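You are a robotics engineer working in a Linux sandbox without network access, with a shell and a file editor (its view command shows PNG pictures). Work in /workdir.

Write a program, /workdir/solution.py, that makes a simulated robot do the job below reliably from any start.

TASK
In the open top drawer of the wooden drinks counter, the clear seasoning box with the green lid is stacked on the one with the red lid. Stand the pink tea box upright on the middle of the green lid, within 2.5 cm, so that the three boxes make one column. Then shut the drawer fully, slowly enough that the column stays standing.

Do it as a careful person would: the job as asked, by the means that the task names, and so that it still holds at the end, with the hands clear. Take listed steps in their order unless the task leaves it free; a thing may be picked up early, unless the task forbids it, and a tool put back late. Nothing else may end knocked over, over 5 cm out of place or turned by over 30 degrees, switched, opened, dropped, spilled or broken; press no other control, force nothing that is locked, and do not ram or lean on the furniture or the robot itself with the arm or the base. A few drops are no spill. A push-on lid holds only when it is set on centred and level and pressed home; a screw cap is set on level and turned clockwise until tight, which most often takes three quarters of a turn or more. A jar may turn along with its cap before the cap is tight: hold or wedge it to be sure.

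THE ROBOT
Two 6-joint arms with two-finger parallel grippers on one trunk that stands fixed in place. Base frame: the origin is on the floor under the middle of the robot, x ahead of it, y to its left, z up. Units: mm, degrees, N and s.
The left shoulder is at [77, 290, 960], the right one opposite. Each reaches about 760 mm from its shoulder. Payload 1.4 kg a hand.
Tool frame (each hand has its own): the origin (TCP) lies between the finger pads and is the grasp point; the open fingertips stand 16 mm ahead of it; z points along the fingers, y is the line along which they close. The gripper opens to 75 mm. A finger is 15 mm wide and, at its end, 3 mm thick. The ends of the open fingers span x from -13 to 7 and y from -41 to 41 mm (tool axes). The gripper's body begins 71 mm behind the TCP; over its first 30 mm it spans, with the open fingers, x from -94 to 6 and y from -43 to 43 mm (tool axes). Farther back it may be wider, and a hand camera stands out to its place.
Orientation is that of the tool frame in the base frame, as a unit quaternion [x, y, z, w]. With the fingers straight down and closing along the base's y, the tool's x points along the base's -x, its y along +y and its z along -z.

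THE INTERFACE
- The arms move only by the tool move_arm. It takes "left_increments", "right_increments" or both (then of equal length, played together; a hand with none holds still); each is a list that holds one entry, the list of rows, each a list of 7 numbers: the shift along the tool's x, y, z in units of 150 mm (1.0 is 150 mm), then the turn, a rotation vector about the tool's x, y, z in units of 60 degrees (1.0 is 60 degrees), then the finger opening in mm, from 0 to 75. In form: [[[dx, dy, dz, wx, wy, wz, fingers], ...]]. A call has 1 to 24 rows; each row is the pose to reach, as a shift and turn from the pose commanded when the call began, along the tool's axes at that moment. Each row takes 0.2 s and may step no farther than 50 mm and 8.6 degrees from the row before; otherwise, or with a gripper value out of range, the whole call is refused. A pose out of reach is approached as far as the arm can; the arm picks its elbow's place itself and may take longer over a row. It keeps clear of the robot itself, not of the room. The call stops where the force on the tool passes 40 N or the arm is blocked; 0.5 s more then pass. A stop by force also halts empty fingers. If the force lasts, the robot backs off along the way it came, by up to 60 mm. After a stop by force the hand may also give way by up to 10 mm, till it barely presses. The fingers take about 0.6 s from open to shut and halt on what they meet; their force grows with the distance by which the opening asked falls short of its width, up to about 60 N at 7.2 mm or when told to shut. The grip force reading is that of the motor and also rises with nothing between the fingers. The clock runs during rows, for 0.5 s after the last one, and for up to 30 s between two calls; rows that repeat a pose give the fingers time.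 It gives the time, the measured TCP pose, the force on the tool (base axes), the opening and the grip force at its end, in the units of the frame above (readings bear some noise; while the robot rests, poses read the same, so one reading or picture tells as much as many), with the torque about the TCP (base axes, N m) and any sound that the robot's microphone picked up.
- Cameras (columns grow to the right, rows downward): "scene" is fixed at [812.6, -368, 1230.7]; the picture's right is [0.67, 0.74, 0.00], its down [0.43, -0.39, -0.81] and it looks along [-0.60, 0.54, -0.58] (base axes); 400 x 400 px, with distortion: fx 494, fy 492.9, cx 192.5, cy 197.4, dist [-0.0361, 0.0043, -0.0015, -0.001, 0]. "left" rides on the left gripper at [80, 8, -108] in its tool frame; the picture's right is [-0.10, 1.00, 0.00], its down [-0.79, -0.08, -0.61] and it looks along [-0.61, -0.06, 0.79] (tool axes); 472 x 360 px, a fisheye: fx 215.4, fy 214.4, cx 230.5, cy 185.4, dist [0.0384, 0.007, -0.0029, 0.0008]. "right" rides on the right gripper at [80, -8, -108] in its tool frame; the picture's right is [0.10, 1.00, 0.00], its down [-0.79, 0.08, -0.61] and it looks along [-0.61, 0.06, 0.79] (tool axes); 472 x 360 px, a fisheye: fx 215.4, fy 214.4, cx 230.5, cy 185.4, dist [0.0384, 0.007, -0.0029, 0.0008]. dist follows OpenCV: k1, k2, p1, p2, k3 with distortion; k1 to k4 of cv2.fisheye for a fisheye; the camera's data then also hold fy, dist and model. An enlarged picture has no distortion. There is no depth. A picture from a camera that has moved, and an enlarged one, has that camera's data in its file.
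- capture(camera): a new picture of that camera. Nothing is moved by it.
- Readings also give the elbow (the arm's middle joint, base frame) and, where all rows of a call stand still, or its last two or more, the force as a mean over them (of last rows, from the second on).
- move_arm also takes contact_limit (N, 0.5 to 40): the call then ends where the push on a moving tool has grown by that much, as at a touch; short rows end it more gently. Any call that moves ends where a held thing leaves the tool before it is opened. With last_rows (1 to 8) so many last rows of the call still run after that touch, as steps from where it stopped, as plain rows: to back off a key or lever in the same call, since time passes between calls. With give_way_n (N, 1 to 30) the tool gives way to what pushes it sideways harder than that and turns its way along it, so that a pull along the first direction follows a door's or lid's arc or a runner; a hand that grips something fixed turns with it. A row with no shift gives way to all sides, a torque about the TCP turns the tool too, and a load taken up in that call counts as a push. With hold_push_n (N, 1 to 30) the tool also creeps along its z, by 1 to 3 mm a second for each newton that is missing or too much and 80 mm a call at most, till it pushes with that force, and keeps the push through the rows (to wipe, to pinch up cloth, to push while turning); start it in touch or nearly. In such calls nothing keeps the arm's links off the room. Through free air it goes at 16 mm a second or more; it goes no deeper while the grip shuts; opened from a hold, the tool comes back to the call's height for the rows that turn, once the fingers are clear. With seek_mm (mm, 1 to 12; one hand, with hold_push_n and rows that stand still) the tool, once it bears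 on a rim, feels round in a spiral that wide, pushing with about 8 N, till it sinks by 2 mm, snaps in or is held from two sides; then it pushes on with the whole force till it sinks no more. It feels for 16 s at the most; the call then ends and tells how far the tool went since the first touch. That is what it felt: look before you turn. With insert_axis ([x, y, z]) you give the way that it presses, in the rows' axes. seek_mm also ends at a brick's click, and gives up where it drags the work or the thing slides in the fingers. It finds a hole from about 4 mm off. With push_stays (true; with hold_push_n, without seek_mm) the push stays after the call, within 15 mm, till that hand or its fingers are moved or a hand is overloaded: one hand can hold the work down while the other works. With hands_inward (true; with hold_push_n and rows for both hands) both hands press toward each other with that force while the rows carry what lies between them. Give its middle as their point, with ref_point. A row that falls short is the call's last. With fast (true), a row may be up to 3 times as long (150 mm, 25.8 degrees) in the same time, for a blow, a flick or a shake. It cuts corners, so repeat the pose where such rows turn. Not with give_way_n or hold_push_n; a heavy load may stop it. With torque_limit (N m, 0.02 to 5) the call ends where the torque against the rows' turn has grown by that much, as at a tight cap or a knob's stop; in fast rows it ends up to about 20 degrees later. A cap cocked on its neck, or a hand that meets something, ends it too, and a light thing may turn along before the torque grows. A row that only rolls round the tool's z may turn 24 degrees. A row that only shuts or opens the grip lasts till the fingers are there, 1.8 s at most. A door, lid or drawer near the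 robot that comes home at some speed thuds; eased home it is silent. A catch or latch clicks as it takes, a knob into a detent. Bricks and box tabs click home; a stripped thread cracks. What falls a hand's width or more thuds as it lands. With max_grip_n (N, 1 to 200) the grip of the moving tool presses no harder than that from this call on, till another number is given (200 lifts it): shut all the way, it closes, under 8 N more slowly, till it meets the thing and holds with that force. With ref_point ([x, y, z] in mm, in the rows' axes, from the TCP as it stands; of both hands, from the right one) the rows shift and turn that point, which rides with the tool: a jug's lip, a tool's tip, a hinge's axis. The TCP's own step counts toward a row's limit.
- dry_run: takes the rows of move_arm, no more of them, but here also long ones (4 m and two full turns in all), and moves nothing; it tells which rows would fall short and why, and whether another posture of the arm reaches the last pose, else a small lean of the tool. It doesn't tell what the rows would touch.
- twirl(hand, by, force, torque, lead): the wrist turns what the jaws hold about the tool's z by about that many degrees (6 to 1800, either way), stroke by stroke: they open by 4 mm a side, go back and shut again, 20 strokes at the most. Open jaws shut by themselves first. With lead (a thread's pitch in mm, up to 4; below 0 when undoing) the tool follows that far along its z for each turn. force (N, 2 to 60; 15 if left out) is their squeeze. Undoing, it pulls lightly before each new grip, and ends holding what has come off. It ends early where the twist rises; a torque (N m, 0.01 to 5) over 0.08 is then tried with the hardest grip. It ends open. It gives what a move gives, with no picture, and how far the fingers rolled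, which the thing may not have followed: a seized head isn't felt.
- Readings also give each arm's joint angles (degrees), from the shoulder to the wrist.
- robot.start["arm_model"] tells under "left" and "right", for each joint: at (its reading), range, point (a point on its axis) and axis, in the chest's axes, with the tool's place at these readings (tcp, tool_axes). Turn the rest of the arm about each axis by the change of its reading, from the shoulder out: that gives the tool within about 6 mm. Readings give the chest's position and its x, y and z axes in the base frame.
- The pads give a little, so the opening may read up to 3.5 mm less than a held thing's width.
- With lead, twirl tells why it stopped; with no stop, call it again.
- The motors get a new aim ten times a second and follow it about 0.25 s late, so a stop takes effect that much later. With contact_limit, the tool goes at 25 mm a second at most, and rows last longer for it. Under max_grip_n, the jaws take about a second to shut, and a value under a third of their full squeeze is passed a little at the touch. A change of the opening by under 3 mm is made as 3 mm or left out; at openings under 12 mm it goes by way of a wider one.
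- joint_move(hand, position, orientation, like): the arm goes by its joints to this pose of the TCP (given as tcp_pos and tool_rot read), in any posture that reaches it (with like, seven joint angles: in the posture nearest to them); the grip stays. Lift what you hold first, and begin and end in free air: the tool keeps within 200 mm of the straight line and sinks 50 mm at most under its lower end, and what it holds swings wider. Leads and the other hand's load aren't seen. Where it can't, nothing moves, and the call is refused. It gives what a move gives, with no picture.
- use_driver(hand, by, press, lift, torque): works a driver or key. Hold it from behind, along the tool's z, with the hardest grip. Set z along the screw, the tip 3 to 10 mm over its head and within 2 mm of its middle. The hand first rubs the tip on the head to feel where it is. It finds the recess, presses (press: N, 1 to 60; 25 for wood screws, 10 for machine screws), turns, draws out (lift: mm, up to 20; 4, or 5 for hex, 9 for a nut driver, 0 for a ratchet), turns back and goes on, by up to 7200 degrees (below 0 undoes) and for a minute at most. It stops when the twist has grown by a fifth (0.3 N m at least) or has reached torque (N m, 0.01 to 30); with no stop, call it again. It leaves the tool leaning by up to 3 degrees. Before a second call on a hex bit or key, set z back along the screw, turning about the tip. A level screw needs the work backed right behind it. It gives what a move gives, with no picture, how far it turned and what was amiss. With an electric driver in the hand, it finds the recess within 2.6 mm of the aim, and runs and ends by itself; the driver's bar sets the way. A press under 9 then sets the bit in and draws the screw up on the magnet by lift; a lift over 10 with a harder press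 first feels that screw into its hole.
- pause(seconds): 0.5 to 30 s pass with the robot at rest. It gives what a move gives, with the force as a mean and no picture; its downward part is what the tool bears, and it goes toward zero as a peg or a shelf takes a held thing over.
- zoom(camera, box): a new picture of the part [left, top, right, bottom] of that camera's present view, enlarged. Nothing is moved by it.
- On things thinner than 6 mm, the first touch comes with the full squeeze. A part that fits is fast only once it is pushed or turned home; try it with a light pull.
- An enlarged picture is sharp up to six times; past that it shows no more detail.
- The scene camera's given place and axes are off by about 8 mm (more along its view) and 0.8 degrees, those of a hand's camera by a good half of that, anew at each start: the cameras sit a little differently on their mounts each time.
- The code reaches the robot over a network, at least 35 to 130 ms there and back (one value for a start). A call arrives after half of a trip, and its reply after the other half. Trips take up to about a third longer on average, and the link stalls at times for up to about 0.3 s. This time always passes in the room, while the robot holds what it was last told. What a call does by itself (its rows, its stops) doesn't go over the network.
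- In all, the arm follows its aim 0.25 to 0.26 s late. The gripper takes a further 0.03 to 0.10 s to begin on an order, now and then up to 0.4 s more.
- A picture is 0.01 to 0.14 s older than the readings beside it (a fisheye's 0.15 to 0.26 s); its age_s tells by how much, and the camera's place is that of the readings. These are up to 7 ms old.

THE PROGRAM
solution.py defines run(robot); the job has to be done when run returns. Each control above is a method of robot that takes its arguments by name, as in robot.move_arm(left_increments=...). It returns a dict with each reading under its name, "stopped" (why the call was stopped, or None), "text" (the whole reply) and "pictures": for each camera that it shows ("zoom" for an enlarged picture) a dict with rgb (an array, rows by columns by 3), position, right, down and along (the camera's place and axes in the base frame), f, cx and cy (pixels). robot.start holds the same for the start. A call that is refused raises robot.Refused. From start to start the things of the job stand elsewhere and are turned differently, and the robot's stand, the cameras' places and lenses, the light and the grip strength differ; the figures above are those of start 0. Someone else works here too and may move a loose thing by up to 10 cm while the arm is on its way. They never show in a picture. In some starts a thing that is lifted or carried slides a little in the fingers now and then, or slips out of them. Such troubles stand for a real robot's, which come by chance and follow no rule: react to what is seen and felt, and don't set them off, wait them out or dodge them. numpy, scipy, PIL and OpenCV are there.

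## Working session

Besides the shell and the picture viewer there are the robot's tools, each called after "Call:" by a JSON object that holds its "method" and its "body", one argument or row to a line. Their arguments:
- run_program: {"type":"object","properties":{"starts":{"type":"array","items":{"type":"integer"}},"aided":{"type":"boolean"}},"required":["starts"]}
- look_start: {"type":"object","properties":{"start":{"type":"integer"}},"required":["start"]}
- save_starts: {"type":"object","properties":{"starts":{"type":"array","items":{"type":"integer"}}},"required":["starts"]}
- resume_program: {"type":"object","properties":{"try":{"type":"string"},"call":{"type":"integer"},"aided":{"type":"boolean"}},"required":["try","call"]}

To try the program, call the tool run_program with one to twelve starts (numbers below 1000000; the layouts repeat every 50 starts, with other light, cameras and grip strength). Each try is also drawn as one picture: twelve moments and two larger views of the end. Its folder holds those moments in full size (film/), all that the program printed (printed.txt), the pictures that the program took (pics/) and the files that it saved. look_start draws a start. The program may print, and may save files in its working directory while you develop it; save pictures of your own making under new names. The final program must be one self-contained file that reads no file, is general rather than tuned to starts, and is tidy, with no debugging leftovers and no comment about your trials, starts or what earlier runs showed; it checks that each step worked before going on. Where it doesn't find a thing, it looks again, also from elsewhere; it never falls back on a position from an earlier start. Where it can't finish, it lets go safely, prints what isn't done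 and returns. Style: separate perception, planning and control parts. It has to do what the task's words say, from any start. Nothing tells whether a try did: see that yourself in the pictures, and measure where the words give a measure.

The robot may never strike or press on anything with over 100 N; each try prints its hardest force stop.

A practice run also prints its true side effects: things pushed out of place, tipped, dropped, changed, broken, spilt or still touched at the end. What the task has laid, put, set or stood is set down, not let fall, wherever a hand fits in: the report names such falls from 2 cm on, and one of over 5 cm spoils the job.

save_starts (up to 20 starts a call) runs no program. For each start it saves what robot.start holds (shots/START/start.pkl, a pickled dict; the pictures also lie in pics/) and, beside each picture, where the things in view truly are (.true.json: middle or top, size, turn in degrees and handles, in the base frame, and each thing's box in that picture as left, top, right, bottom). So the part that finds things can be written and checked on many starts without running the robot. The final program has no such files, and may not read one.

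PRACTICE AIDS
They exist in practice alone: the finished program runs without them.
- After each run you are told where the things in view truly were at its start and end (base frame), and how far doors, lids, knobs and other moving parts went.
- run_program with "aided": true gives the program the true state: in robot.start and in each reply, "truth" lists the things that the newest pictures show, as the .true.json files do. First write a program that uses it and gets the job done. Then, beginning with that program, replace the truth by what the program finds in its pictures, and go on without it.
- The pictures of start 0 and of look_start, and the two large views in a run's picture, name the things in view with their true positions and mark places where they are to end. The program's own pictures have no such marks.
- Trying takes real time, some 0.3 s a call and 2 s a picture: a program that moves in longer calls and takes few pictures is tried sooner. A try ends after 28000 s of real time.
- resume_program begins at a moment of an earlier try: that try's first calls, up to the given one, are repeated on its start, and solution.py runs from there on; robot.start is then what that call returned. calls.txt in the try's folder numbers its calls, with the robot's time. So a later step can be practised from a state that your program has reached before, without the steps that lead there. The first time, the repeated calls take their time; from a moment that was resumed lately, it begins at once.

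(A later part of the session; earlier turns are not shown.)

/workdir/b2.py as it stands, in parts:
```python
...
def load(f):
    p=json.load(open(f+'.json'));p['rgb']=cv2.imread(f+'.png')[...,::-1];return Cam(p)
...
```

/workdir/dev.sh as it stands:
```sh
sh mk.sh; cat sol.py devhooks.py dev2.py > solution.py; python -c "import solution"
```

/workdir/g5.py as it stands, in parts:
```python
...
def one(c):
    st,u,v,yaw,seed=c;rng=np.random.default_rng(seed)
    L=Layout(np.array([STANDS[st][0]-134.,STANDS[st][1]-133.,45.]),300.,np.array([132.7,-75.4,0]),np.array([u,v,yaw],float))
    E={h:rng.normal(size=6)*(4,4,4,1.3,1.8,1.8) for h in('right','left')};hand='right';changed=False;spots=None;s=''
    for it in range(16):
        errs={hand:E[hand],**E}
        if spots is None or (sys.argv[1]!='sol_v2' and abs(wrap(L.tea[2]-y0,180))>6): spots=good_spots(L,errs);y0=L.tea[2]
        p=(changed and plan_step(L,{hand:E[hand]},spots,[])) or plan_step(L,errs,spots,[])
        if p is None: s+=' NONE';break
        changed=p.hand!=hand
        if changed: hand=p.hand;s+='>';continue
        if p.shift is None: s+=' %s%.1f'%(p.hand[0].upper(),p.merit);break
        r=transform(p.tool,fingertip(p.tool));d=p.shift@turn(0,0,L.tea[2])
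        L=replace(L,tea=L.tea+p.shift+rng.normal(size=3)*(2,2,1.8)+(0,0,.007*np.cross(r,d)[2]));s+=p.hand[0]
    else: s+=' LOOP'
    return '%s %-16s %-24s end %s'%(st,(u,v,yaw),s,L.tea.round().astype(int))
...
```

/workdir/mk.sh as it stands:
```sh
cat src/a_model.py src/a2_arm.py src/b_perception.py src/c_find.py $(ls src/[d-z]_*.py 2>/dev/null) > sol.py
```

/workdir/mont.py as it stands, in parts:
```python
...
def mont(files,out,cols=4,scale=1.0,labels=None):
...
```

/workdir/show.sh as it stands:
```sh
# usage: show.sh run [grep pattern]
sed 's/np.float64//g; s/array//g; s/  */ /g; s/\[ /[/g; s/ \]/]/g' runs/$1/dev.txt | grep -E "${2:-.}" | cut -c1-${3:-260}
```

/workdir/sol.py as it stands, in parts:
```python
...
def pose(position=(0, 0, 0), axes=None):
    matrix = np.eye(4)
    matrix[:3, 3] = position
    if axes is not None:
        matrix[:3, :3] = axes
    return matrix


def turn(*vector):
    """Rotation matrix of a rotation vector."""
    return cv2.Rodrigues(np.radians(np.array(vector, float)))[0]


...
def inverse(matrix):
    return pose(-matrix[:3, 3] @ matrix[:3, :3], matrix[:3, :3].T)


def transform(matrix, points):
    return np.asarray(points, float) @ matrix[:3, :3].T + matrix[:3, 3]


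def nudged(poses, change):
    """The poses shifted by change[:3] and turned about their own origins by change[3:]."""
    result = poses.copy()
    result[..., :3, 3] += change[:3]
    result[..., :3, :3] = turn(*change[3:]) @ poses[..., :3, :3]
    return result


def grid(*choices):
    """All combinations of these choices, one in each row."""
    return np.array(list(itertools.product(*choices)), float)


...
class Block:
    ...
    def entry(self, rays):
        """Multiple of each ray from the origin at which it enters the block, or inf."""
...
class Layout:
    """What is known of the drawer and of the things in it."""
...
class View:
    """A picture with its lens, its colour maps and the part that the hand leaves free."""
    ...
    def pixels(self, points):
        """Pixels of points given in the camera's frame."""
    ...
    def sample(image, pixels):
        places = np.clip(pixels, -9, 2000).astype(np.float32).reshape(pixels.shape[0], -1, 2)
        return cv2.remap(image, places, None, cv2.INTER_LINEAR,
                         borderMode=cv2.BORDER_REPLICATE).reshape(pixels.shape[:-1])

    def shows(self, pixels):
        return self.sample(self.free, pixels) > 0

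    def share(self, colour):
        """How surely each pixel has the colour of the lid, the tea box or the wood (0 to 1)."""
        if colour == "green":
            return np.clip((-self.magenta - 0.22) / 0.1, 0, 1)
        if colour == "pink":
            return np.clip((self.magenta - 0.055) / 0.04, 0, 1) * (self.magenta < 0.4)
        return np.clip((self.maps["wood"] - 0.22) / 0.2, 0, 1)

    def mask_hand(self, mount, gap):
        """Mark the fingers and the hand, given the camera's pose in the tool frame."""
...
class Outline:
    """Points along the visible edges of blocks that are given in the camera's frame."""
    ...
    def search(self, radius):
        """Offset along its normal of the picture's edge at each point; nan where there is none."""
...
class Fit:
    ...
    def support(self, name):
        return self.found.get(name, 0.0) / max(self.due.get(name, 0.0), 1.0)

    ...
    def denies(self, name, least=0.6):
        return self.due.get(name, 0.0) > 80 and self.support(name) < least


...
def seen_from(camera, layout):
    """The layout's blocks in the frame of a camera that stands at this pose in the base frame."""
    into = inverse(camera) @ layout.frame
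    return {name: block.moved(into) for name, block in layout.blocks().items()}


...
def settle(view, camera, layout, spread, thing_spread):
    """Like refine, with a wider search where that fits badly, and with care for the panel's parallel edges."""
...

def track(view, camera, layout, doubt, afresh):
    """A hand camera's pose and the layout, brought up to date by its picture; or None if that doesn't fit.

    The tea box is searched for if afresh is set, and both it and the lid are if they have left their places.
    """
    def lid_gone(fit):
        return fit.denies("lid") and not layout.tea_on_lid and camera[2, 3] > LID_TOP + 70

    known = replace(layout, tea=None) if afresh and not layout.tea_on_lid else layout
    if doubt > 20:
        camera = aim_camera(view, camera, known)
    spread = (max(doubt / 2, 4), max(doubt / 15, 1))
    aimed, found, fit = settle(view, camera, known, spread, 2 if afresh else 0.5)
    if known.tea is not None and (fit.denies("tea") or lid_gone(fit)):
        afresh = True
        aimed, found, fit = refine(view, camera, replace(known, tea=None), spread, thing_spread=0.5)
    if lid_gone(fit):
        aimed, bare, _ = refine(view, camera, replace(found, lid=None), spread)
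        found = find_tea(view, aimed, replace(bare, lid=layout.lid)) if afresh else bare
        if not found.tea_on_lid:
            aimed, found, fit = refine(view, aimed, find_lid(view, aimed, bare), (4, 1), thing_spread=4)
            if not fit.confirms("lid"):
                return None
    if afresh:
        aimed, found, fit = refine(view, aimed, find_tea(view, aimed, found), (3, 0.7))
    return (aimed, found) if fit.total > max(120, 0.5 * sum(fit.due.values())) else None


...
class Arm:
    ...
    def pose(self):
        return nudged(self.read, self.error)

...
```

```bash
cd /workdir; sh mk.sh; sh show.sh 033_start87 "^LOOK|PLAN|Trying" 300 | head -40; cat mont.py
```

```text
PLAN left m-0.8 z [0.9 2.2 -9.7] x [-9.6 -2.3 -1.4] p [40.9 -15.9 46.9] shift [21.7 -12.5 0.] 15.2s
LOOK #5 ok d30 err [4.4 -9.2 -1.7 -0.3 -3.6 1.2] at [121.8 42. 884.5] lid [133.4 -75.2 0.5] op301 tea [104.5 99.7 -0.4] 574.0 TRUE (([105.5, 99. , 611.]), 0, 0) pa0.98/278 le0.95/365 ri0.62/356 wo0.57/271 li1.00/222 te1.00/251 
PLAN left m-1.1 z [0.9 2.2 -9.7] x [-9.6 -2.3 -1.4] p [40.9 -15.9 46.9] shift [21.7 -12.5 0.] 7.0s
LOOK #7 ok d10 err [4. -11.5 -3.6 -0.5 -3.5 0.5] at [140.6 80.5 704.] lid [133.4 -75.2 0.6] op301 tea [104.6 99.8 -0.3] 574.0 TRUE (([105.5, 99. , 611.]), 0, 0) wo0.94/25 li1.00/145 te0.92/434 
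LOOK #9 ok d3 err [4.1 -11.9 -3.3 -0.7 -3.6 0.4] at [143.5 83.1 696.] lid [133.9 -75.9 0.8] op301 tea [148.6 55.3 -0.2] 574.0 TRUE (([140.9, 55.2, 611.]), 0, 0) wo1.00/23 li1.00/107 te0.82/433 
Trying again: the tea box has been moved.
LOOK #11 ok d10 err [4.5 -9. -2.7 -0.6 -3.9 1.] at [129.3 54.7 876.1] lid [134. -74.9 0.2] op302 tea [142.8 55.5 -0.4] 574.0 TRUE (([140.9, 55.2, 611.]), 0, 0) pa0.76/241 le1.00/363 ri0.62/300 wo0.56/259 li1.00/219 te0.88/248 
PLAN right m-0.1 z [3.1 0. -9.5] x [-9.5 0. -3.1] p [24. 0. 11.5] shift None 0.8s
LOOK #14 ok d30 err [3.6 1.5 0.3 2.9 -2.3 -0.1] at [113.7 17.1 884.4] lid [132.1 -75.5 -0.] op301 tea [141.3 55. -0.5] 574.0 TRUE (([140.9, 55.2, 611.]), 0, 0) pa0.89/127 le0.99/351 ri0.94/314 wo0.59/287 li1.00/235 te0.97/249 
PLAN right m-0.4 z [3.5 -2.7 -9.] x [-9. 1.6 -4.] p [23.3 17.3 47.5] shift [15. 0. 0.] 3.4s
LOOK #16 ok d9 err [3.6 3.5 1.5 3. -1.6 -0.3] at [154.5 61.1 743.8] lid [132.3 -75.6 -0.1] op301 tea [140.2 55.7 -0.8] 574.0 TRUE (([140.9, 55.2, 611.]), 0, 0) le1.00/185 ri0.50/186 wo1.00/108 li1.00/299 te0.91/340 
LOOK #18 ok d5 err [4.4 2.1 1.3 3.3 -1.3 -0.6] at [162.8 71.4 696.6] lid [131.7 -75.3 -1.3] op302 tea [138.4 56. -1.3] 574.0 TRUE (([140.9, 55.2, 611.]), 0, 0) wo1.00/66 li0.99/236 te0.60/417 
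LOOK #20 ok d4 err [4.7 0.1 1.6 3.4 -1. -1.2] at [158.9 69.7 674.] lid [131.2 -75.3 -1.7] op303 tea None 574.0 TRUE (([140.9, 55.2, 611.]), 0, 0) wo1.00/71 li1.00/209 
Trying again: the tea box has been moved.
LOOK #22 ok d12 err [1.3 4.7 -1.9 3. -2.3 0.1] at [93.7 26.4 873.3] lid [132.6 -75.6 -0.1] op302 tea [142.3 54.7 -0.6] 574.0 TRUE (([140.9, 55.2, 611.]), 0, 0) pa0.88/711 le0.95/294 ri0.94/337 wo0.55/250 li1.00/226 te1.00/245 
PLAN left m0.5 z [0. -1.9 -9.8] x [-10. 0. 0.] p [0. 18.4 46.1] shift [15. 0. 0.] 5.9s
LOOK #25 ok d18 err [2.7 -11. -2.4 -0.7 -3.8 1.] at [107.7 51.6 887.2] lid [132.2 -75. 0.1] op300 tea [139.9 55.6 -0.4] 574.0 TRUE (([140.9, 55.2, 611.]), 0, 0) pa1.00/439 le1.00/380 ri0.61/260 wo0.54/242 li1.00/206 te0.91/235 
PLAN left m0.6 z [0. -1.9 -9.8] x [-10. 0. 0.] p [0. 18.4 46.1] shift [15. 0. 0.] 3.0s
LOOK #27 ok d11 err [2.9 -10.6 0.2 0.2 -3.7 0.8] at [141.6 77.5 706.5] lid [132.2 -74.8 0.2] op300 tea None 574.0 TRUE (([140.9, 55.2, 611.]), 0, 0) le1.00/35 ri0.48/106 wo1.00/34 li1.00/291 
Trying again: the tea box has been moved.
LOOK #29 ok d10 err [4.2 -9.6 -1.8 -0.6 -3.8 0.9] at [125.7 49.7 883.5] lid [133.8 -75.2 0.3] op301 tea [149. 55. -0.2] 574.0 TRUE (([140.9, 55.2, 611.]), 0, 0) pa0.93/69 le0.99/362 ri0.60/315 wo0.60/297 li1.00/226 te0.82/233 
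PLAN right m-0.1 z [3.6 0. -9.3] x [-9.3 0. -3.6] p [24. 0. 11.5] shift None 0.8s
LOOK #32 ok d18 err [2.5 2.5 -1.3 3. -2.4 -0.2] at [93.7 16.6 886.] lid [132.4 -75.6 -0.2] op302 tea [141.5 54.2 -0.4] 574.0 TRUE (([140.9, 55.2, 611.]), 0, 0) pa0.87/710 le0.94/305 ri0.76/344 wo0.56/262 li1.00/221 te0.69/238 
PLAN right m-0.4 z [3.5 -2.7 -9.] x [-9. 1.6 -4.] p [23.3 17.3 47.5] shift [15. 0. 0.] 3.5s
LOOK #34 ok d9 err [3.5 3.1 0.5 3. -1.6 -0.3] at [150.4 59. 747.4] lid [132.7 -75.7 -0.2] op302 tea [140.5 55.4 -0.8] 574.0 TRUE (([140.9, 55.2, 611.]), 0, 0) le1.00/200 ri0.49/187 wo1.00/108 li1.00/296 te0.85/359 
LOOK #36 ok d5 err [4.6 2. 0.1 3. -1.5 -0.2] at [162.9 67.7 709.9] lid [132.6 -75.5 -0.7] op302 tea None 574.0 TRUE (([140.9, 55.2, 611.]), 0, 0) wo1.00/71 li0.99/254 
Trying again: the tea box has been moved.
LOOK #38 ok d11 err [0.9 4.8 -1.8 3. -2.4 0.1] at [91.8 24.5 876.4] lid [132.6 -75.6 -0.] op302 tea [142.9 54.8 -0.8] 574.0 TRUE (([140.9, 55.2, 611.]), 0, 0) pa0.88/713 le0.96/296 ri0.96/336 wo0.55/251 li1.00/223 te0.97/242 
PLAN left m0.5 z [0. -1.9 -9.8] x [-10. 0. 0.] p [0. 18.4 46.1] shift [15. 0. 0.] 5.4s
LOOK #41 ok d18 err [3.5 -9.3 -2.4 -0.7 -3.9 0.8] at [124.2 52.2 886.] lid [133.6 -74.8 0.1] op301 tea [142.2 55.4 -0.4] 574.0 TRUE (([140.9, 55.2, 611.]), 0, 0) pa0.96/338 le0.99/360 ri0.60/285 wo0.55/252 li1.00/212 te0.84/240 
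PLAN left m0.7 z [0. -1.9 -9.8] x [-10. 0. 0.] p [0. 18.4 46.1] shift [15. 0. 0.] 2.6s
LOOK #43 ok d10 err [2.3 -8.9 3.5 0.8 -3.1 0.9] at [143.1 74.7 710.1] lid [133.5 -75.3 0.2] op301 tea [142.5 57.2 -0.5] 574.0 TRUE (([140.9, 55.2, 611.]), 0, 0) le0.00/55 ri0.48/107 wo1.00/32 li1.00/302 te0.75/443 
LOOK #45 ok d4 err [3.4 -9.5 1.4 0.4 -3.6 0.9] at [143.1 76.6 691.9] lid [133.4 -75.2 0.1] op301 tea None 574.0 TRUE (([140.9, 55.2, 611.]), 0, 0) wo1.00/13 li1.00/277 
Trying again: the tea box has been moved.
LOOK #47 ok d11 err [4.4 -10. -1.3 -0.7 -3.8 0.9] at [124.2 51.1 882.2] lid [133.7 -75.1 0.3] op301 tea [141.7 55. -0.2] 574.0 TRUE (([140.9, 55.2, 611.]), 0, 0) pa1.00/76 le1.00/363 ri0.59/317 wo0.59/294 li1.00/225 te0.90/237 
PLAN left m0.7 z [0. -1.9 -9.8] x [-10. 0. 0.] p [0. 18.4 46.1] shift [15. 0. 0.] 4.9s
LOOK #49 ok d11 err [0.8 -11.3 6.7 0.9 -1.8 1.4] at [137.7 76.9 701.3] lid [133.6 -75.4 0.3] op301 tea [142.2 56.2 0.] 574.0 TRUE (([140.9, 55.2, 611.]), 0, 0) wo0.21/13 li0.73/288 te0.74/453 
LOOK #51 ok d4 err [-1.2 -11.4 10.1 2.8 -0.2 1.2] at [139.6 77. 675.8] lid [133.6 -75.5 0.3] op301 tea [142.4 56.9 -0.2] 574.0 TRUE (([140.9, 55.2, 611.]), 0, 0) li0.51/234 te0.89/462 
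LOOK #61 ok d14 err [4.6 -8. -2. -0.3 -3.7 1.1] at [132.6 34.6 874.] lid [134.7 -75.1 0.3] op303 tea [157.8 50. 1.3] 574.0 TRUE (([156.4, 50.9, 611.]), 1, 0) pa0.86/147 le1.00/363 ri0.60/358 wo0.56/259 li1.00/231 te0.89/235 
PLAN right m0.5 z [3.6 0. -9.3] x [-9.3 0. -3.6] p [16. 0. 11.5] shift None 0.8s
import sys,cv2,numpy as np
def mont(files,out,cols=4,scale=1.0,labels=None):
    ims=[cv2.imread(f) if isinstance(f,str) else f for f in files]
    ims=[cv2.resize(i,None,fx=scale,fy=scale,interpolation=cv2.INTER_CUBIC) for i in ims]
    h=max(i.shape[0] for i in ims);w=max(i.shape[1] for i in ims)
    rows=(len(ims)+cols-1)//cols
    M=np.zeros((rows*h,cols*w,3),np.uint8)
    for k,i in enumerate(ims):
        r,c=divmod(k,cols);M[r*h:r*h+i.shape[0],c*w:c*w+i.shape[1]]=i
        if labels: cv2.putText(M,str(labels[k]),(c*w+4,r*h+16),0,0.55,(0,255,255),2)
    cv2.imwrite(out,M)
```

```bash
cd /workdir; cat > g7.py <<'E'
import pickle,sys,numpy as np,cv2
from sol import *
from mont import mont
np.set_printoptions(suppress=True,precision=1,linewidth=200)
def looks(run):
    L=pickle.load(open('runs/%s/log.pkl'%run,'rb'));c=0;out={}
    for i,(k,kw,r) in enumerate(L):
        if k=='look':
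            rep=L[i-1][2];h=r['hand']
            view=View(rep['pictures'][h]);view.mask_hand(r['mount'],r['gap'])
            read=view.pose@inverse(r['given']);cam=nudged(read,r['error'])@r['mount']
            out[c]=(view,cam,Layout(**r['layout']),r,rep)
        elif k!='start': c+=1
    return out
def draw(view,blocks,img=None,s=2):
    im=cv2.resize(np.ascontiguousarray(view.rgb[...,::-1]) if img is None else img,None,fx=s,fy=s,interpolation=cv2.INTER_CUBIC)
    o=Outline(view,blocks)
    if o.points:
        for p,f in zip(o.pixels,o.search(3)):
            cv2.circle(im,tuple(((p+.5)*s).astype(int).tolist()),2,(255,255,0) if abs(f)<2 else (0,0,255),-1)
    return im
if __name__=='__main__':
    K=looks('033_start87');ims=[]
    for n in(20,27,36,45):
        view,cam,L,r,rep=K[n]
        a,f,fit=settle(view,cam,L,(4,1),0.5)
        print(n,f.tea,{k:(round(fit.support(k),2),int(fit.due[k])) for k in fit.due})
        m=cv2.cvtColor(np.clip((view.magenta+.08)/.3*255,0,255).astype(np.uint8),cv2.COLOR_GRAY2BGR)
        ims+=[draw(view,seen_from(a,f)),draw(view,seen_from(a,f),m)]
    mont(ims,'m.png',cols=4,scale=.5)
E
python g7.py
```

```text
20 [138.8  56.2  -1.1] {'worktop': (np.float64(1.0), 69), 'lid': (np.float64(0.98), 209), 'tea': (np.float64(0.58), 507)}
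27 [139.9  56.3  -1.1] {'left wall': (np.float64(0.48), 49), 'right wall': (np.float64(0.48), 99), 'worktop': (np.float64(1.0), 32), 'lid': (np.float64(1.0), 290), 'tea': (np.float64(0.5), 446)}
36 [140.   55.6  -1.1] {'worktop': (np.float64(1.0), 75), 'lid': (np.float64(0.99), 253), 'tea': (np.float64(0.52), 384)}
45 [143.   58.1  -0.6] {'worktop': (np.float64(1.0), 16), 'lid': (np.float64(1.0), 274), 'tea': (np.float64(0.59), 468)}
```

View /workdir/m.png

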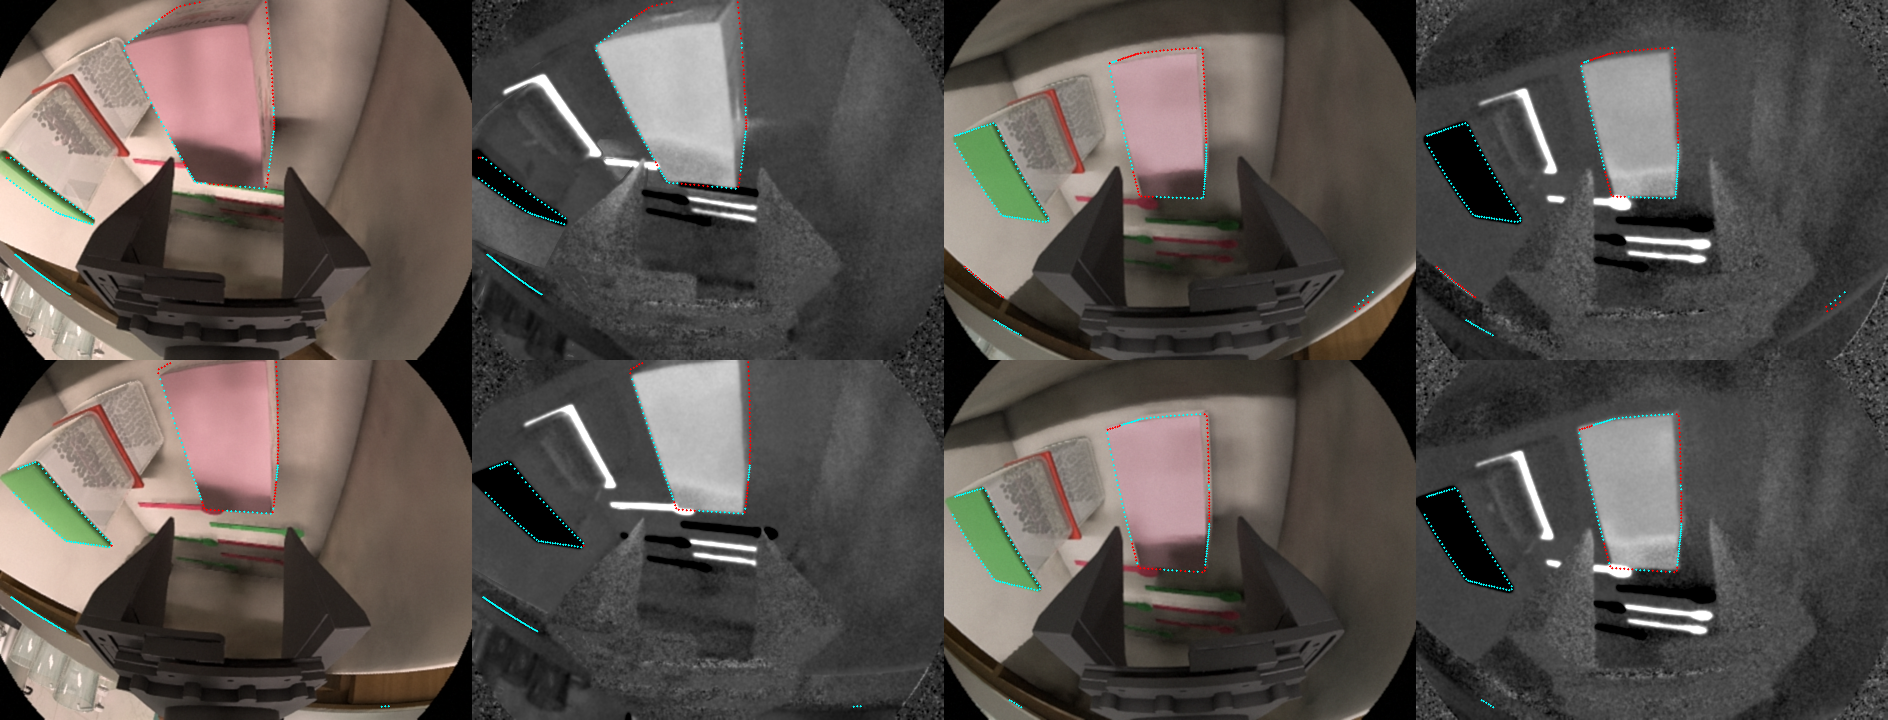

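```bash
cd /workdir; cat > g8.py <<'E'
import glob,os
from g7 import *
from multiprocessing import Pool
def cover(view,camera,layout):
    blocks=seen_from(camera,layout);box=blocks.pop('tea')
    points=transform(box.pose,grid(np.linspace(-.95,.95,15),np.linspace(-.9,.9,7),(1,))*box.half)
    px=view.pixels(points)
    seen=view.shows(px)&(points[:,2]>5)&(np.min([b.entry(points) for b in blocks.values()],0)>1)
    return View.sample(view.share('pink'),px)[seen].mean() if seen.sum()>10 else np.nan
def one(run):
    rng=np.random.default_rng(0);out=[]
    try:K=looks(run)
    except Exception as e: return []
    for n,(view,cam,L,r,rep) in K.items():
        if L.tea is None or r['held'] is not None or r['k'].get('afresh') or r['doubt']>20 or L.tea_on_lid: continue
        sp=(max(r['doubt']/2,4),max(r['doubt']/15,1))
        a,f,fit=settle(view,cam,L,sp,.5)
        out.append((run,n,0,0,fit.support('tea'),fit.due.get('tea',0),cover(view,a,f)))
        for k in range(2):
            d=rng.uniform(15,70);an=rng.choice([0,180,90,270,rng.uniform(0,360)])+L.tea[2]
            L2=replace(L,tea=L.tea+d*turn(0,0,an)[:,0])
            a2,f2,fit2=settle(view,cam,L2,sp,.5)
            # box in the camera frame vs the unshifted fit
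            e=np.linalg.norm(seen_from(a2,f2)['tea'].pose[:3,3]-seen_from(a,f)['tea'].pose[:3,3])
            out.append((run,n,1,e,fit2.support('tea'),fit2.due.get('tea',0),cover(view,a2,f2)))
    return out
if __name__=='__main__':
    runs=[os.path.basename(os.path.dirname(p)) for p in sorted(glob.glob('runs/0[23]*/log.pkl'))][-60:]
    R=sum(Pool(2).map(one,runs,1),[]);pickle.dump(R,open('g8.pkl','wb'))
    print(len(runs),len(R))
E
OMP_NUM_THREADS=1 timeout 570 python g8.py
```

```text
50 1632
```

```bash
cd /workdir; cat > g9.py <<'E'
import pickle,numpy as np
R=pickle.load(open('g8.pkl','rb'));A=np.array([r[2:] for r in R],float)
good=A[(A[:,0]==0)&(A[:,3]>80)];bad=A[(A[:,0]==1)&(A[:,1]>10)&(A[:,3]>80)]
print(len(good),len(bad),((A[:,0]==1)&(A[:,1]<=10)).sum())
for n,X in(('good',good),('bad',bad)):
    print(n);H=np.histogram2d(X[:,2],np.nan_to_num(X[:,4],nan=-.05),[[0,.3,.4,.5,.6,.7,.8,1.01],[-.1,0,.5,.7,.8,.9,.95,.98,1.01]])[0];print(H.astype(int))
for r in R:
    if r[2]==0 and r[5]>80 and (r[4]<.62 or r[6]<.9):print(r[0],r[1],'%.2f %d %.2f'%r[4:])
E
python g9.py | head -90
```

```text
537 954 122
good
[[  0  10   3   0   0   0   0   0]
 [  0   0   2   0   0   0   0   0]
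 [  0   0   0   0   0   0   0   0]
 [  0   0   0   0   0   3   2   5]
 [  0   0   0   0   0   4   6   8]
 [  0   1   1   0   4  33  24  20]
 [  0   0   4   0   6  86  82 233]]
bad
[[  0 414 130  41   9   1   2   0]
 [  0  13  39   7   7   0   0   2]
 [  0   8  35  31  35   6   0   1]
 [  0   1   9  21  54  19   1   7]
 [  0   1   0   8  19  12   6   4]
 [  0   0   0   0   3   1   1   1]
 [  0   0   0   0   0   1   1   3]]
020_start25 7 0.35 390 0.56
020_start27 7 0.00 457 0.00
020_start27 13 0.95 471 0.63
020_start27 29 0.74 494 0.34
021_start12 7 0.00 440 0.42
021_start29 7 0.11 442 0.42
026_start15 23 0.00 457 0.38
026_start8 7 0.29 460 0.56
027_start7 29 0.98 420 0.82
028_start21 141 0.27 412 0.58
028_start30 7 0.00 371 0.20
028_start7 7 0.26 440 0.47
028_start7 29 0.96 467 0.67
028_start7 49 0.98 363 0.85
028_start7 83 0.80 502 0.84
029_start2 41 0.59 450 0.99
029_start21 9 0.33 399 0.61
029_start23 7 0.00 463 0.11
030_start51 30 0.58 346 1.00
030_start51 32 0.58 367 1.00
030_start53 54 0.80 471 0.64
030_start53 56 0.88 512 0.88
030_start53 70 0.94 453 0.68
030_start53 72 0.97 504 0.66
030_start53 84 0.75 368 0.89
030_start55 7 0.26 357 0.52
030_start69 9 0.13 442 0.39
030_start69 38 0.94 465 0.86
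030_start72 7 0.03 419 0.21
033_start87 9 0.03 438 0.22
033_start87 18 0.60 418 1.00
033_start87 20 0.58 507 0.96
033_start87 27 0.51 444 0.95
033_start87 36 0.52 384 0.99
033_start87 45 0.59 468 0.95
033_start90 57 0.78 526 0.88
033_start90 69 0.86 415 0.85
033_start90 89 0.73 568 0.86
033_start90 103 0.81 458 0.89
033_start91 26 0.57 285 0.94
033_start91 76 0.62 263 0.94
033_start91 90 0.61 367 0.92
033_start91 92 0.57 428 0.95
```

```bash
cd /workdir; python - <<'E'
p='src/c_find.py';s=open(p).read()
s=s.replace('''def track(view, camera, layout, doubt, afresh):''','''def top_is_pink(view, camera, layout):
    """Whether the picture is pink all over the top of the tea box, as far as that is in view."""
    blocks = seen_from(camera, layout)
    box = blocks.pop("tea")
    points = transform(box.pose, grid(np.linspace(-0.95, 0.95, 15), np.linspace(-0.9, 0.9, 7), (1,)) * box.half)
    pixels = view.pixels(points)
    seen = view.shows(pixels) & (points[:, 2] > 5) & np.all([block.entry(points) > 1 for block in blocks.values()], 0)
    return seen.sum() > 30 and View.sample(view.share("pink"), pixels)[seen].mean() > 0.93


def track(view, camera, layout, doubt, afresh):''')
s=s.replace('''    if known.tea is not None and (fit.denies("tea") or lid_gone(fit)):
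''','''    if known.tea is not None and (fit.denies("tea", 0.4 if top_is_pink(view, aimed, found) else 0.6) or lid_gone(fit)):
''')
open(p,'w').write(s)
E
sh mk.sh; awk 'length>120' sol.py
python - <<'E'
from g7 import *
K=looks('033_start87')
for n in(9,18,20,27,36,45):
    view,cam,L,r,rep=K[n];o=track(view,cam,L,r['doubt'],False);print(n,o and o[1].tea)
E
sed -i 's/r=transform(p.tool,fingertip(p.tool))/r=transform(p.tool,p.tip)/' g5.py
OMP_NUM_THREADS=1 timeout 560 python g5.py sol AB "[(92,120,0),(129,94,-12),(100,100,0),(110,60,8),(150,100,25),(250,80,0)]"
```

```text
9 [148.6  55.3  -0.2]
18 [139.9  55.9  -1.1]
20 [138.8  56.2  -1.1]
27 [140.1  56.5  -0.9]
36 [140.   55.6  -1.1]
45 [143.   58.1  -0.6]
A (92, 120, 0)     >llll> R-0.6             end [198  83 -13]
A (129, 94, -12)   >l> R-0.6                end [152  87  -9]
A (100, 100, 0)    >l>r R-0.1               end [172  92 -12]
A (110, 60, 8)     r>l> R-0.2               end [163  88  13]
A (150, 100, 25)   >ll> R-0.3               end [215  80  15]
A (250, 80, 0)     r R-0.0                  end [223  83   4]
B (92, 120, 0)     >llll> R0.7              end [156  87 -12]
B (129, 94, -12)   >l> R0.7                 end [152  87 -17]
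B (100, 100, 0)    >lll> R0.4               end [150  82  -7]
B (110, 60, 8)     >ll> R0.4                end [149  66   0]
B (150, 100, 25)   r R0.4                   end [163  79  15]
B (250, 80, 0)      R-0.0                   end [250  80   0]
```

```bash
cd /workdir; sh dev.sh; tail -5 solution.py | cut -c1-100; grep -c dev6 solution.py
```

```text
    try:_run(robot)
    except Exception:traceback.print_exc(file=sys.stdout);print('Not done: CRASH')
    finally:
        _pk.dump(_LOG,open('log.pkl','wb'));sys.stdout.close();sys.stdout=out
        print(''.join(l[:110]+'\n' for l in open('dev.txt').read().split('\n') if l.startswith(('Not
0
```

Call:
{"method": "run_program", "body": {
  "starts": [42,92,142,91,87],
  "aided": true
}}

```text
start 42: the program ran to its end; ended at 369 s after 183 calls; force stops 0; side effects: none; picture: runs/035_start42/film.png
truly, at the start (base frame, mm): lotus tea box middle [431.0, 42.0, 611.0], turned -135.0 degrees; lid of the sugar box middle [597.0, -68.0, 714.0], turned to -0.0 degrees (shut 0.0, open 110.0); top drawer of the drinks counter middle [585.0, 26.0, 647.0], slid to 300.0 (shut 0.0, open 391.0); bowl of soybeans middle [530.0, 361.0, 868.0], turned 135.0 degrees; sugar box middle [594.0, -71.0, 678.0], turned 135.0 degrees; juice jug middle [397.0, 454.0, 898.0], turned -135.0 degrees; lid of the salt box middle [597.0, -68.0, 642.0], turned to -0.0 degrees (shut 0.0, open 110.0); dessert bowl middle [673.0, 204.0, 866.0], turned 135.0 degrees; salt box middle [594.0, -71.0, 606.0], turned 135.0 degrees
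truly, at the end (base frame, mm): lotus tea box middle [809.0, 144.0, 755.0], turned -135.0 degrees; lid of the sugar box middle [809.0, 145.0, 714.0], turned to -0.0 degrees (shut 0.0, open 110.0); top drawer of the drinks counter middle [797.0, 238.0, 647.0], slid to -0.0 (shut 0.0, open 391.0); juice jug middle [397.0, 454.0, 898.0], turned -135.0 degrees; bowl of soybeans middle [530.0, 361.0, 868.0], turned 135.0 degrees
truly, parts that move: lid of the sugar box turns from 0 (shut) to 110 (open) degrees: -0 at the start, -0 to -0 on the way, -0 at the end; top drawer of the drinks counter slides from 0 (shut) to 391 (open) mm: 300 at the start, -0 to 300 on the way, -0 at the end; lid of the salt box turns from 0 (shut) to 110 (open) degrees: -0 at the start, -0 to -0 on the way, -0 at the end; second door of the drinks counter turns from 0 (shut) to 110 (open) degrees: 0 at the start, 0 to 0 on the way, 0 at the end; motor switch of the cane press turns from -12 (shut) to 12 (open) degrees: -12 at the start, -12 to -12 on the way, -12 at the end; front roller of the cane press turns from 0 (shut) to 360 (open) degrees: -0 at the start, -0 to -0 on the way, -0 at the end

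start 92: the program ran to its end; ended at 413 s after 192 calls; force stops 0; side effects: none; picture: runs/035_start92/film.png
truly, at the start (base frame, mm): lotus tea box middle [431.0, 42.0, 611.0], turned -135.0 degrees; lid of the sugar box middle [597.0, -68.0, 714.0], turned to -0.0 degrees (shut 0.0, open 110.0); top drawer of the drinks counter middle [585.0, 26.0, 647.0], slid to 300.0 (shut 0.0, open 391.0); sugar box middle [594.0, -71.0, 678.0], turned 135.0 degrees; lid of the salt box middle [597.0, -68.0, 642.0], turned to -0.0 degrees (shut 0.0, open 110.0); salt box middle [594.0, -71.0, 606.0], turned 135.0 degrees; bowl of soybeans middle [530.0, 361.0, 868.0], turned 135.0 degrees; juice jug middle [397.0, 454.0, 898.0], turned -135.0 degrees; dessert bowl middle [673.0, 204.0, 866.0], turned 135.0 degrees
truly, at the end (base frame, mm): lotus tea box middle [809.0, 143.0, 755.0], turned -135.0 degrees; lid of the sugar box middle [809.0, 145.0, 714.0], turned to -0.0 degrees (shut 0.0, open 110.0); top drawer of the drinks counter middle [797.0, 238.0, 647.0], slid to -0.0 (shut 0.0, open 391.0); juice jug middle [397.0, 454.0, 898.0], turned -135.0 degrees; bowl of soybeans middle [530.0, 361.0, 868.0], turned 135.0 degrees
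truly, parts that move: lid of the sugar box turns from 0 (shut) to 110 (open) degrees: -0 at the start, -0 to -0 on the way, -0 at the end; top drawer of the drinks counter slides from 0 (shut) to 391 (open) mm: 300 at the start, -0 to 300 on the way, -0 at the end; lid of the salt box turns from 0 (shut) to 110 (open) degrees: -0 at the start, -0 to -0 on the way, -0 at the end; second door of the drinks counter turns from 0 (shut) to 110 (open) degrees: 0 at the start, 0 to 0 on the way, 0 at the end; second drawer of the drinks counter slides from 0 (shut) to 391 (open) mm: 0 at the start, 0 to 0 on the way, 0 at the end; motor switch of the cane press turns from -12 (shut) to 12 (open) degrees: -12 at the start, -12 to -12 on the way, -12 at the end; front roller of the cane press turns from 0 (shut) to 360 (open) degrees: -0 at the start, -0 to -0 on the way, -0 at the end
Trying again: stopped in row 7 (right hand): the held thing left the tool; the commanded pose is now the measu

start 142: the program ran to its end; ended at 326 s after 156 calls; force stops 0; side effects: none; picture: runs/035_start142/film.png
truly, at the start (base frame, mm): lotus tea box middle [431.0, 42.0, 611.0], turned -135.0 degrees; lid of the sugar box middle [597.0, -68.0, 714.0], turned to -0.0 degrees (shut 0.0, open 110.0); top drawer of the drinks counter middle [585.0, 26.0, 647.0], slid to 300.0 (shut 0.0, open 391.0); motor switch of the cane press middle [331.0, 575.0, 1090.0], turned to -12.0 degrees (shut -12.0, open 12.0); juice jug middle [397.0, 454.0, 898.0], turned -135.0 degrees; front roller of the cane press middle [287.0, 726.0, 1080.0], turned to -0.0 degrees (shut 0.0, open 360.0); bowl of soybeans middle [530.0, 361.0, 868.0], turned 135.0 degrees; sugar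 cane press middle [273.0, 777.0, 1010.0], turned -45.0 degrees; sugar box middle [594.0, -71.0, 678.0], turned 135.0 degrees; lid of the salt box middle [597.0, -68.0, 642.0], turned to -0.0 degrees (shut 0.0, open 110.0); salt box middle [594.0, -71.0, 606.0], turned 135.0 degrees
truly, at the end (base frame, mm): lotus tea box middle [811.0, 144.0, 755.0], turned -135.0 degrees; lid of the sugar box middle [810.0, 145.0, 714.0], turned to -0.0 degrees (shut 0.0, open 110.0); top drawer of the drinks counter middle [797.0, 238.0, 647.0], slid to -0.0 (shut 0.0, open 391.0); juice jug middle [397.0, 454.0, 898.0], turned -135.0 degrees; motor switch of the cane press middle [331.0, 575.0, 1090.0], turned to -12.0 degrees (shut -12.0, open 12.0); bowl of soybeans middle [530.0, 361.0, 868.0], turned 135.0 degrees
truly, parts that move: lid of the sugar box turns from 0 (shut) to 110 (open) degrees: -0 at the start, -0 to -0 on the way, -0 at the end; top drawer of the drinks counter slides from 0 (shut) to 391 (open) mm: 300 at the start, -0 to 300 on the way, -0 at the end; motor switch of the cane press turns from -12 (shut) to 12 (open) degrees: -12 at the start, -12 to -12 on the way, -12 at the end; front roller of the cane press turns from 0 (shut) to 360 (open) degrees: -0 at the start, -0 to -0 on the way, -0 at the end; lid of the salt box turns from 0 (shut) to 110 (open) degrees: -0 at the start, -0 to -0 on the way, -0 at the end; second door of the drinks counter turns from 0 (shut) to 110 (open) degrees: 0 at the start, 0 to 0 on the way, 0 at the end; second drawer of the drinks counter slides from 0 (shut) to 391 (open) mm: 0 at the start, 0 to 0 on the way, 0 at the end

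start 91: the program ran to its end; ended at 283 s after 136 calls; force stops 0; side effects: none; picture: runs/035_start91/film.png
truly, at the start (base frame, mm): lotus tea box middle [465.0, 6.0, 611.0], turned -135.0 degrees; lid of the sugar box middle [597.0, -68.0, 714.0], turned to -0.0 degrees (shut 0.0, open 110.0); top drawer of the drinks counter middle [585.0, 26.0, 647.0], slid to 300.0 (shut 0.0, open 391.0); bowl of soybeans middle [530.0, 361.0, 868.0], turned 135.0 degrees; juice jug middle [397.0, 454.0, 898.0], turned -135.0 degrees; dessert bowl middle [676.0, 201.0, 866.0], turned 135.0 degrees; sugar box middle [594.0, -71.0, 678.0], turned 135.0 degrees
truly, at the end (base frame, mm): lotus tea box middle [808.0, 144.0, 755.0], turned -135.0 degrees; lid of the sugar box middle [810.0, 145.0, 714.0], turned to -0.0 degrees (shut 0.0, open 110.0); top drawer of the drinks counter middle [797.0, 238.0, 647.0], slid to -0.0 (shut 0.0, open 391.0); juice jug middle [397.0, 454.0, 898.0], turned -135.0 degrees; bowl of soybeans middle [530.0, 361.0, 868.0], turned 135.0 degrees
truly, parts that move: lid of the sugar box turns from 0 (shut) to 110 (open) degrees: -0 at the start, -0 to -0 on the way, -0 at the end; top drawer of the drinks counter slides from 0 (shut) to 391 (open) mm: 300 at the start, -0 to 300 on the way, -0 at the end; lid of the salt box turns from 0 (shut) to 110 (open) degrees: -0 at the start, -0 to -0 on the way, -0 at the end; motor switch of the cane press turns from -12 (shut) to 12 (open) degrees: -12 at the start, -12 to -12 on the way, -12 at the end; front roller of the cane press turns from 0 (shut) to 360 (open) degrees: -0 at the start, -0 to -0 on the way, -0 at the end; second door of the drinks counter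 turns from 0 (shut) to 110 (open) degrees: 0 at the start, 0 to 0 on the way, 0 at the end
Trying again: the tea box has been moved.

start 87: the program ran to its end; ended at 274 s after 135 calls; force stops 0; side effects: none; picture: runs/035_start87/film.png
truly, at the start (base frame, mm): lotus tea box middle [385.0, 37.0, 611.0], turned -135.0 degrees; lid of the sugar box middle [526.0, -68.0, 714.0], turned to -0.0 degrees (shut 0.0, open 110.0); top drawer of the drinks counter middle [514.0, 26.0, 647.0], slid to 300.0 (shut 0.0, open 391.0); bowl of soybeans middle [460.0, 361.0, 868.0], turned 135.0 degrees; sugar box middle [523.0, -71.0, 678.0], turned 135.0 degrees; lid of the salt box middle [526.0, -68.0, 642.0], turned to -0.0 degrees (shut 0.0, open 110.0); juice jug middle [326.0, 454.0, 898.0], turned -135.0 degrees; salt box middle [523.0, -71.0, 606.0], turned 135.0 degrees; dessert spoon middle [572.0, 163.0, 575.0], turned 135.0 degrees; dessert bowl middle [679.0, 325.0, 866.0], turned 135.0 degrees
truly, at the end (base frame, mm): lotus tea box middle [739.0, 143.0, 755.0], turned -134.0 degrees; lid of the sugar box middle [739.0, 145.0, 714.0], turned to -0.0 degrees (shut 0.0, open 110.0); top drawer of the drinks counter middle [726.0, 238.0, 647.0], slid to -0.0 (shut 0.0, open 391.0); juice jug middle [326.0, 454.0, 898.0], turned -135.0 degrees; bowl of soybeans middle [460.0, 361.0, 868.0], turned 135.0 degrees
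truly, parts that move: lid of the sugar box turns from 0 (shut) to 110 (open) degrees: -0 at the start, -0 to -0 on the way, -0 at the end; top drawer of the drinks counter slides from 0 (shut) to 391 (open) mm: 300 at the start, -0 to 300 on the way, -0 at the end; lid of the salt box turns from 0 (shut) to 110 (open) degrees: -0 at the start, -0 to -0 on the way, -0 at the end; second door of the drinks counter turns from 0 (shut) to 110 (open) degrees: 0 at the start, 0 to 0 on the way, 0 at the end; second drawer of the drinks counter slides from 0 (shut) to 391 (open) mm: 0 at the start, 0 to 0 on the way, 0 at the end; motor switch of the cane press turns from -12 (shut) to 12 (open) degrees: -12 at the start, -12 to -12 on the way, -12 at the end; front roller of the cane press turns from 0 (shut) to 360 (open) degrees: -0 at the start, -0 to -0 on the way, -0 at the end
```

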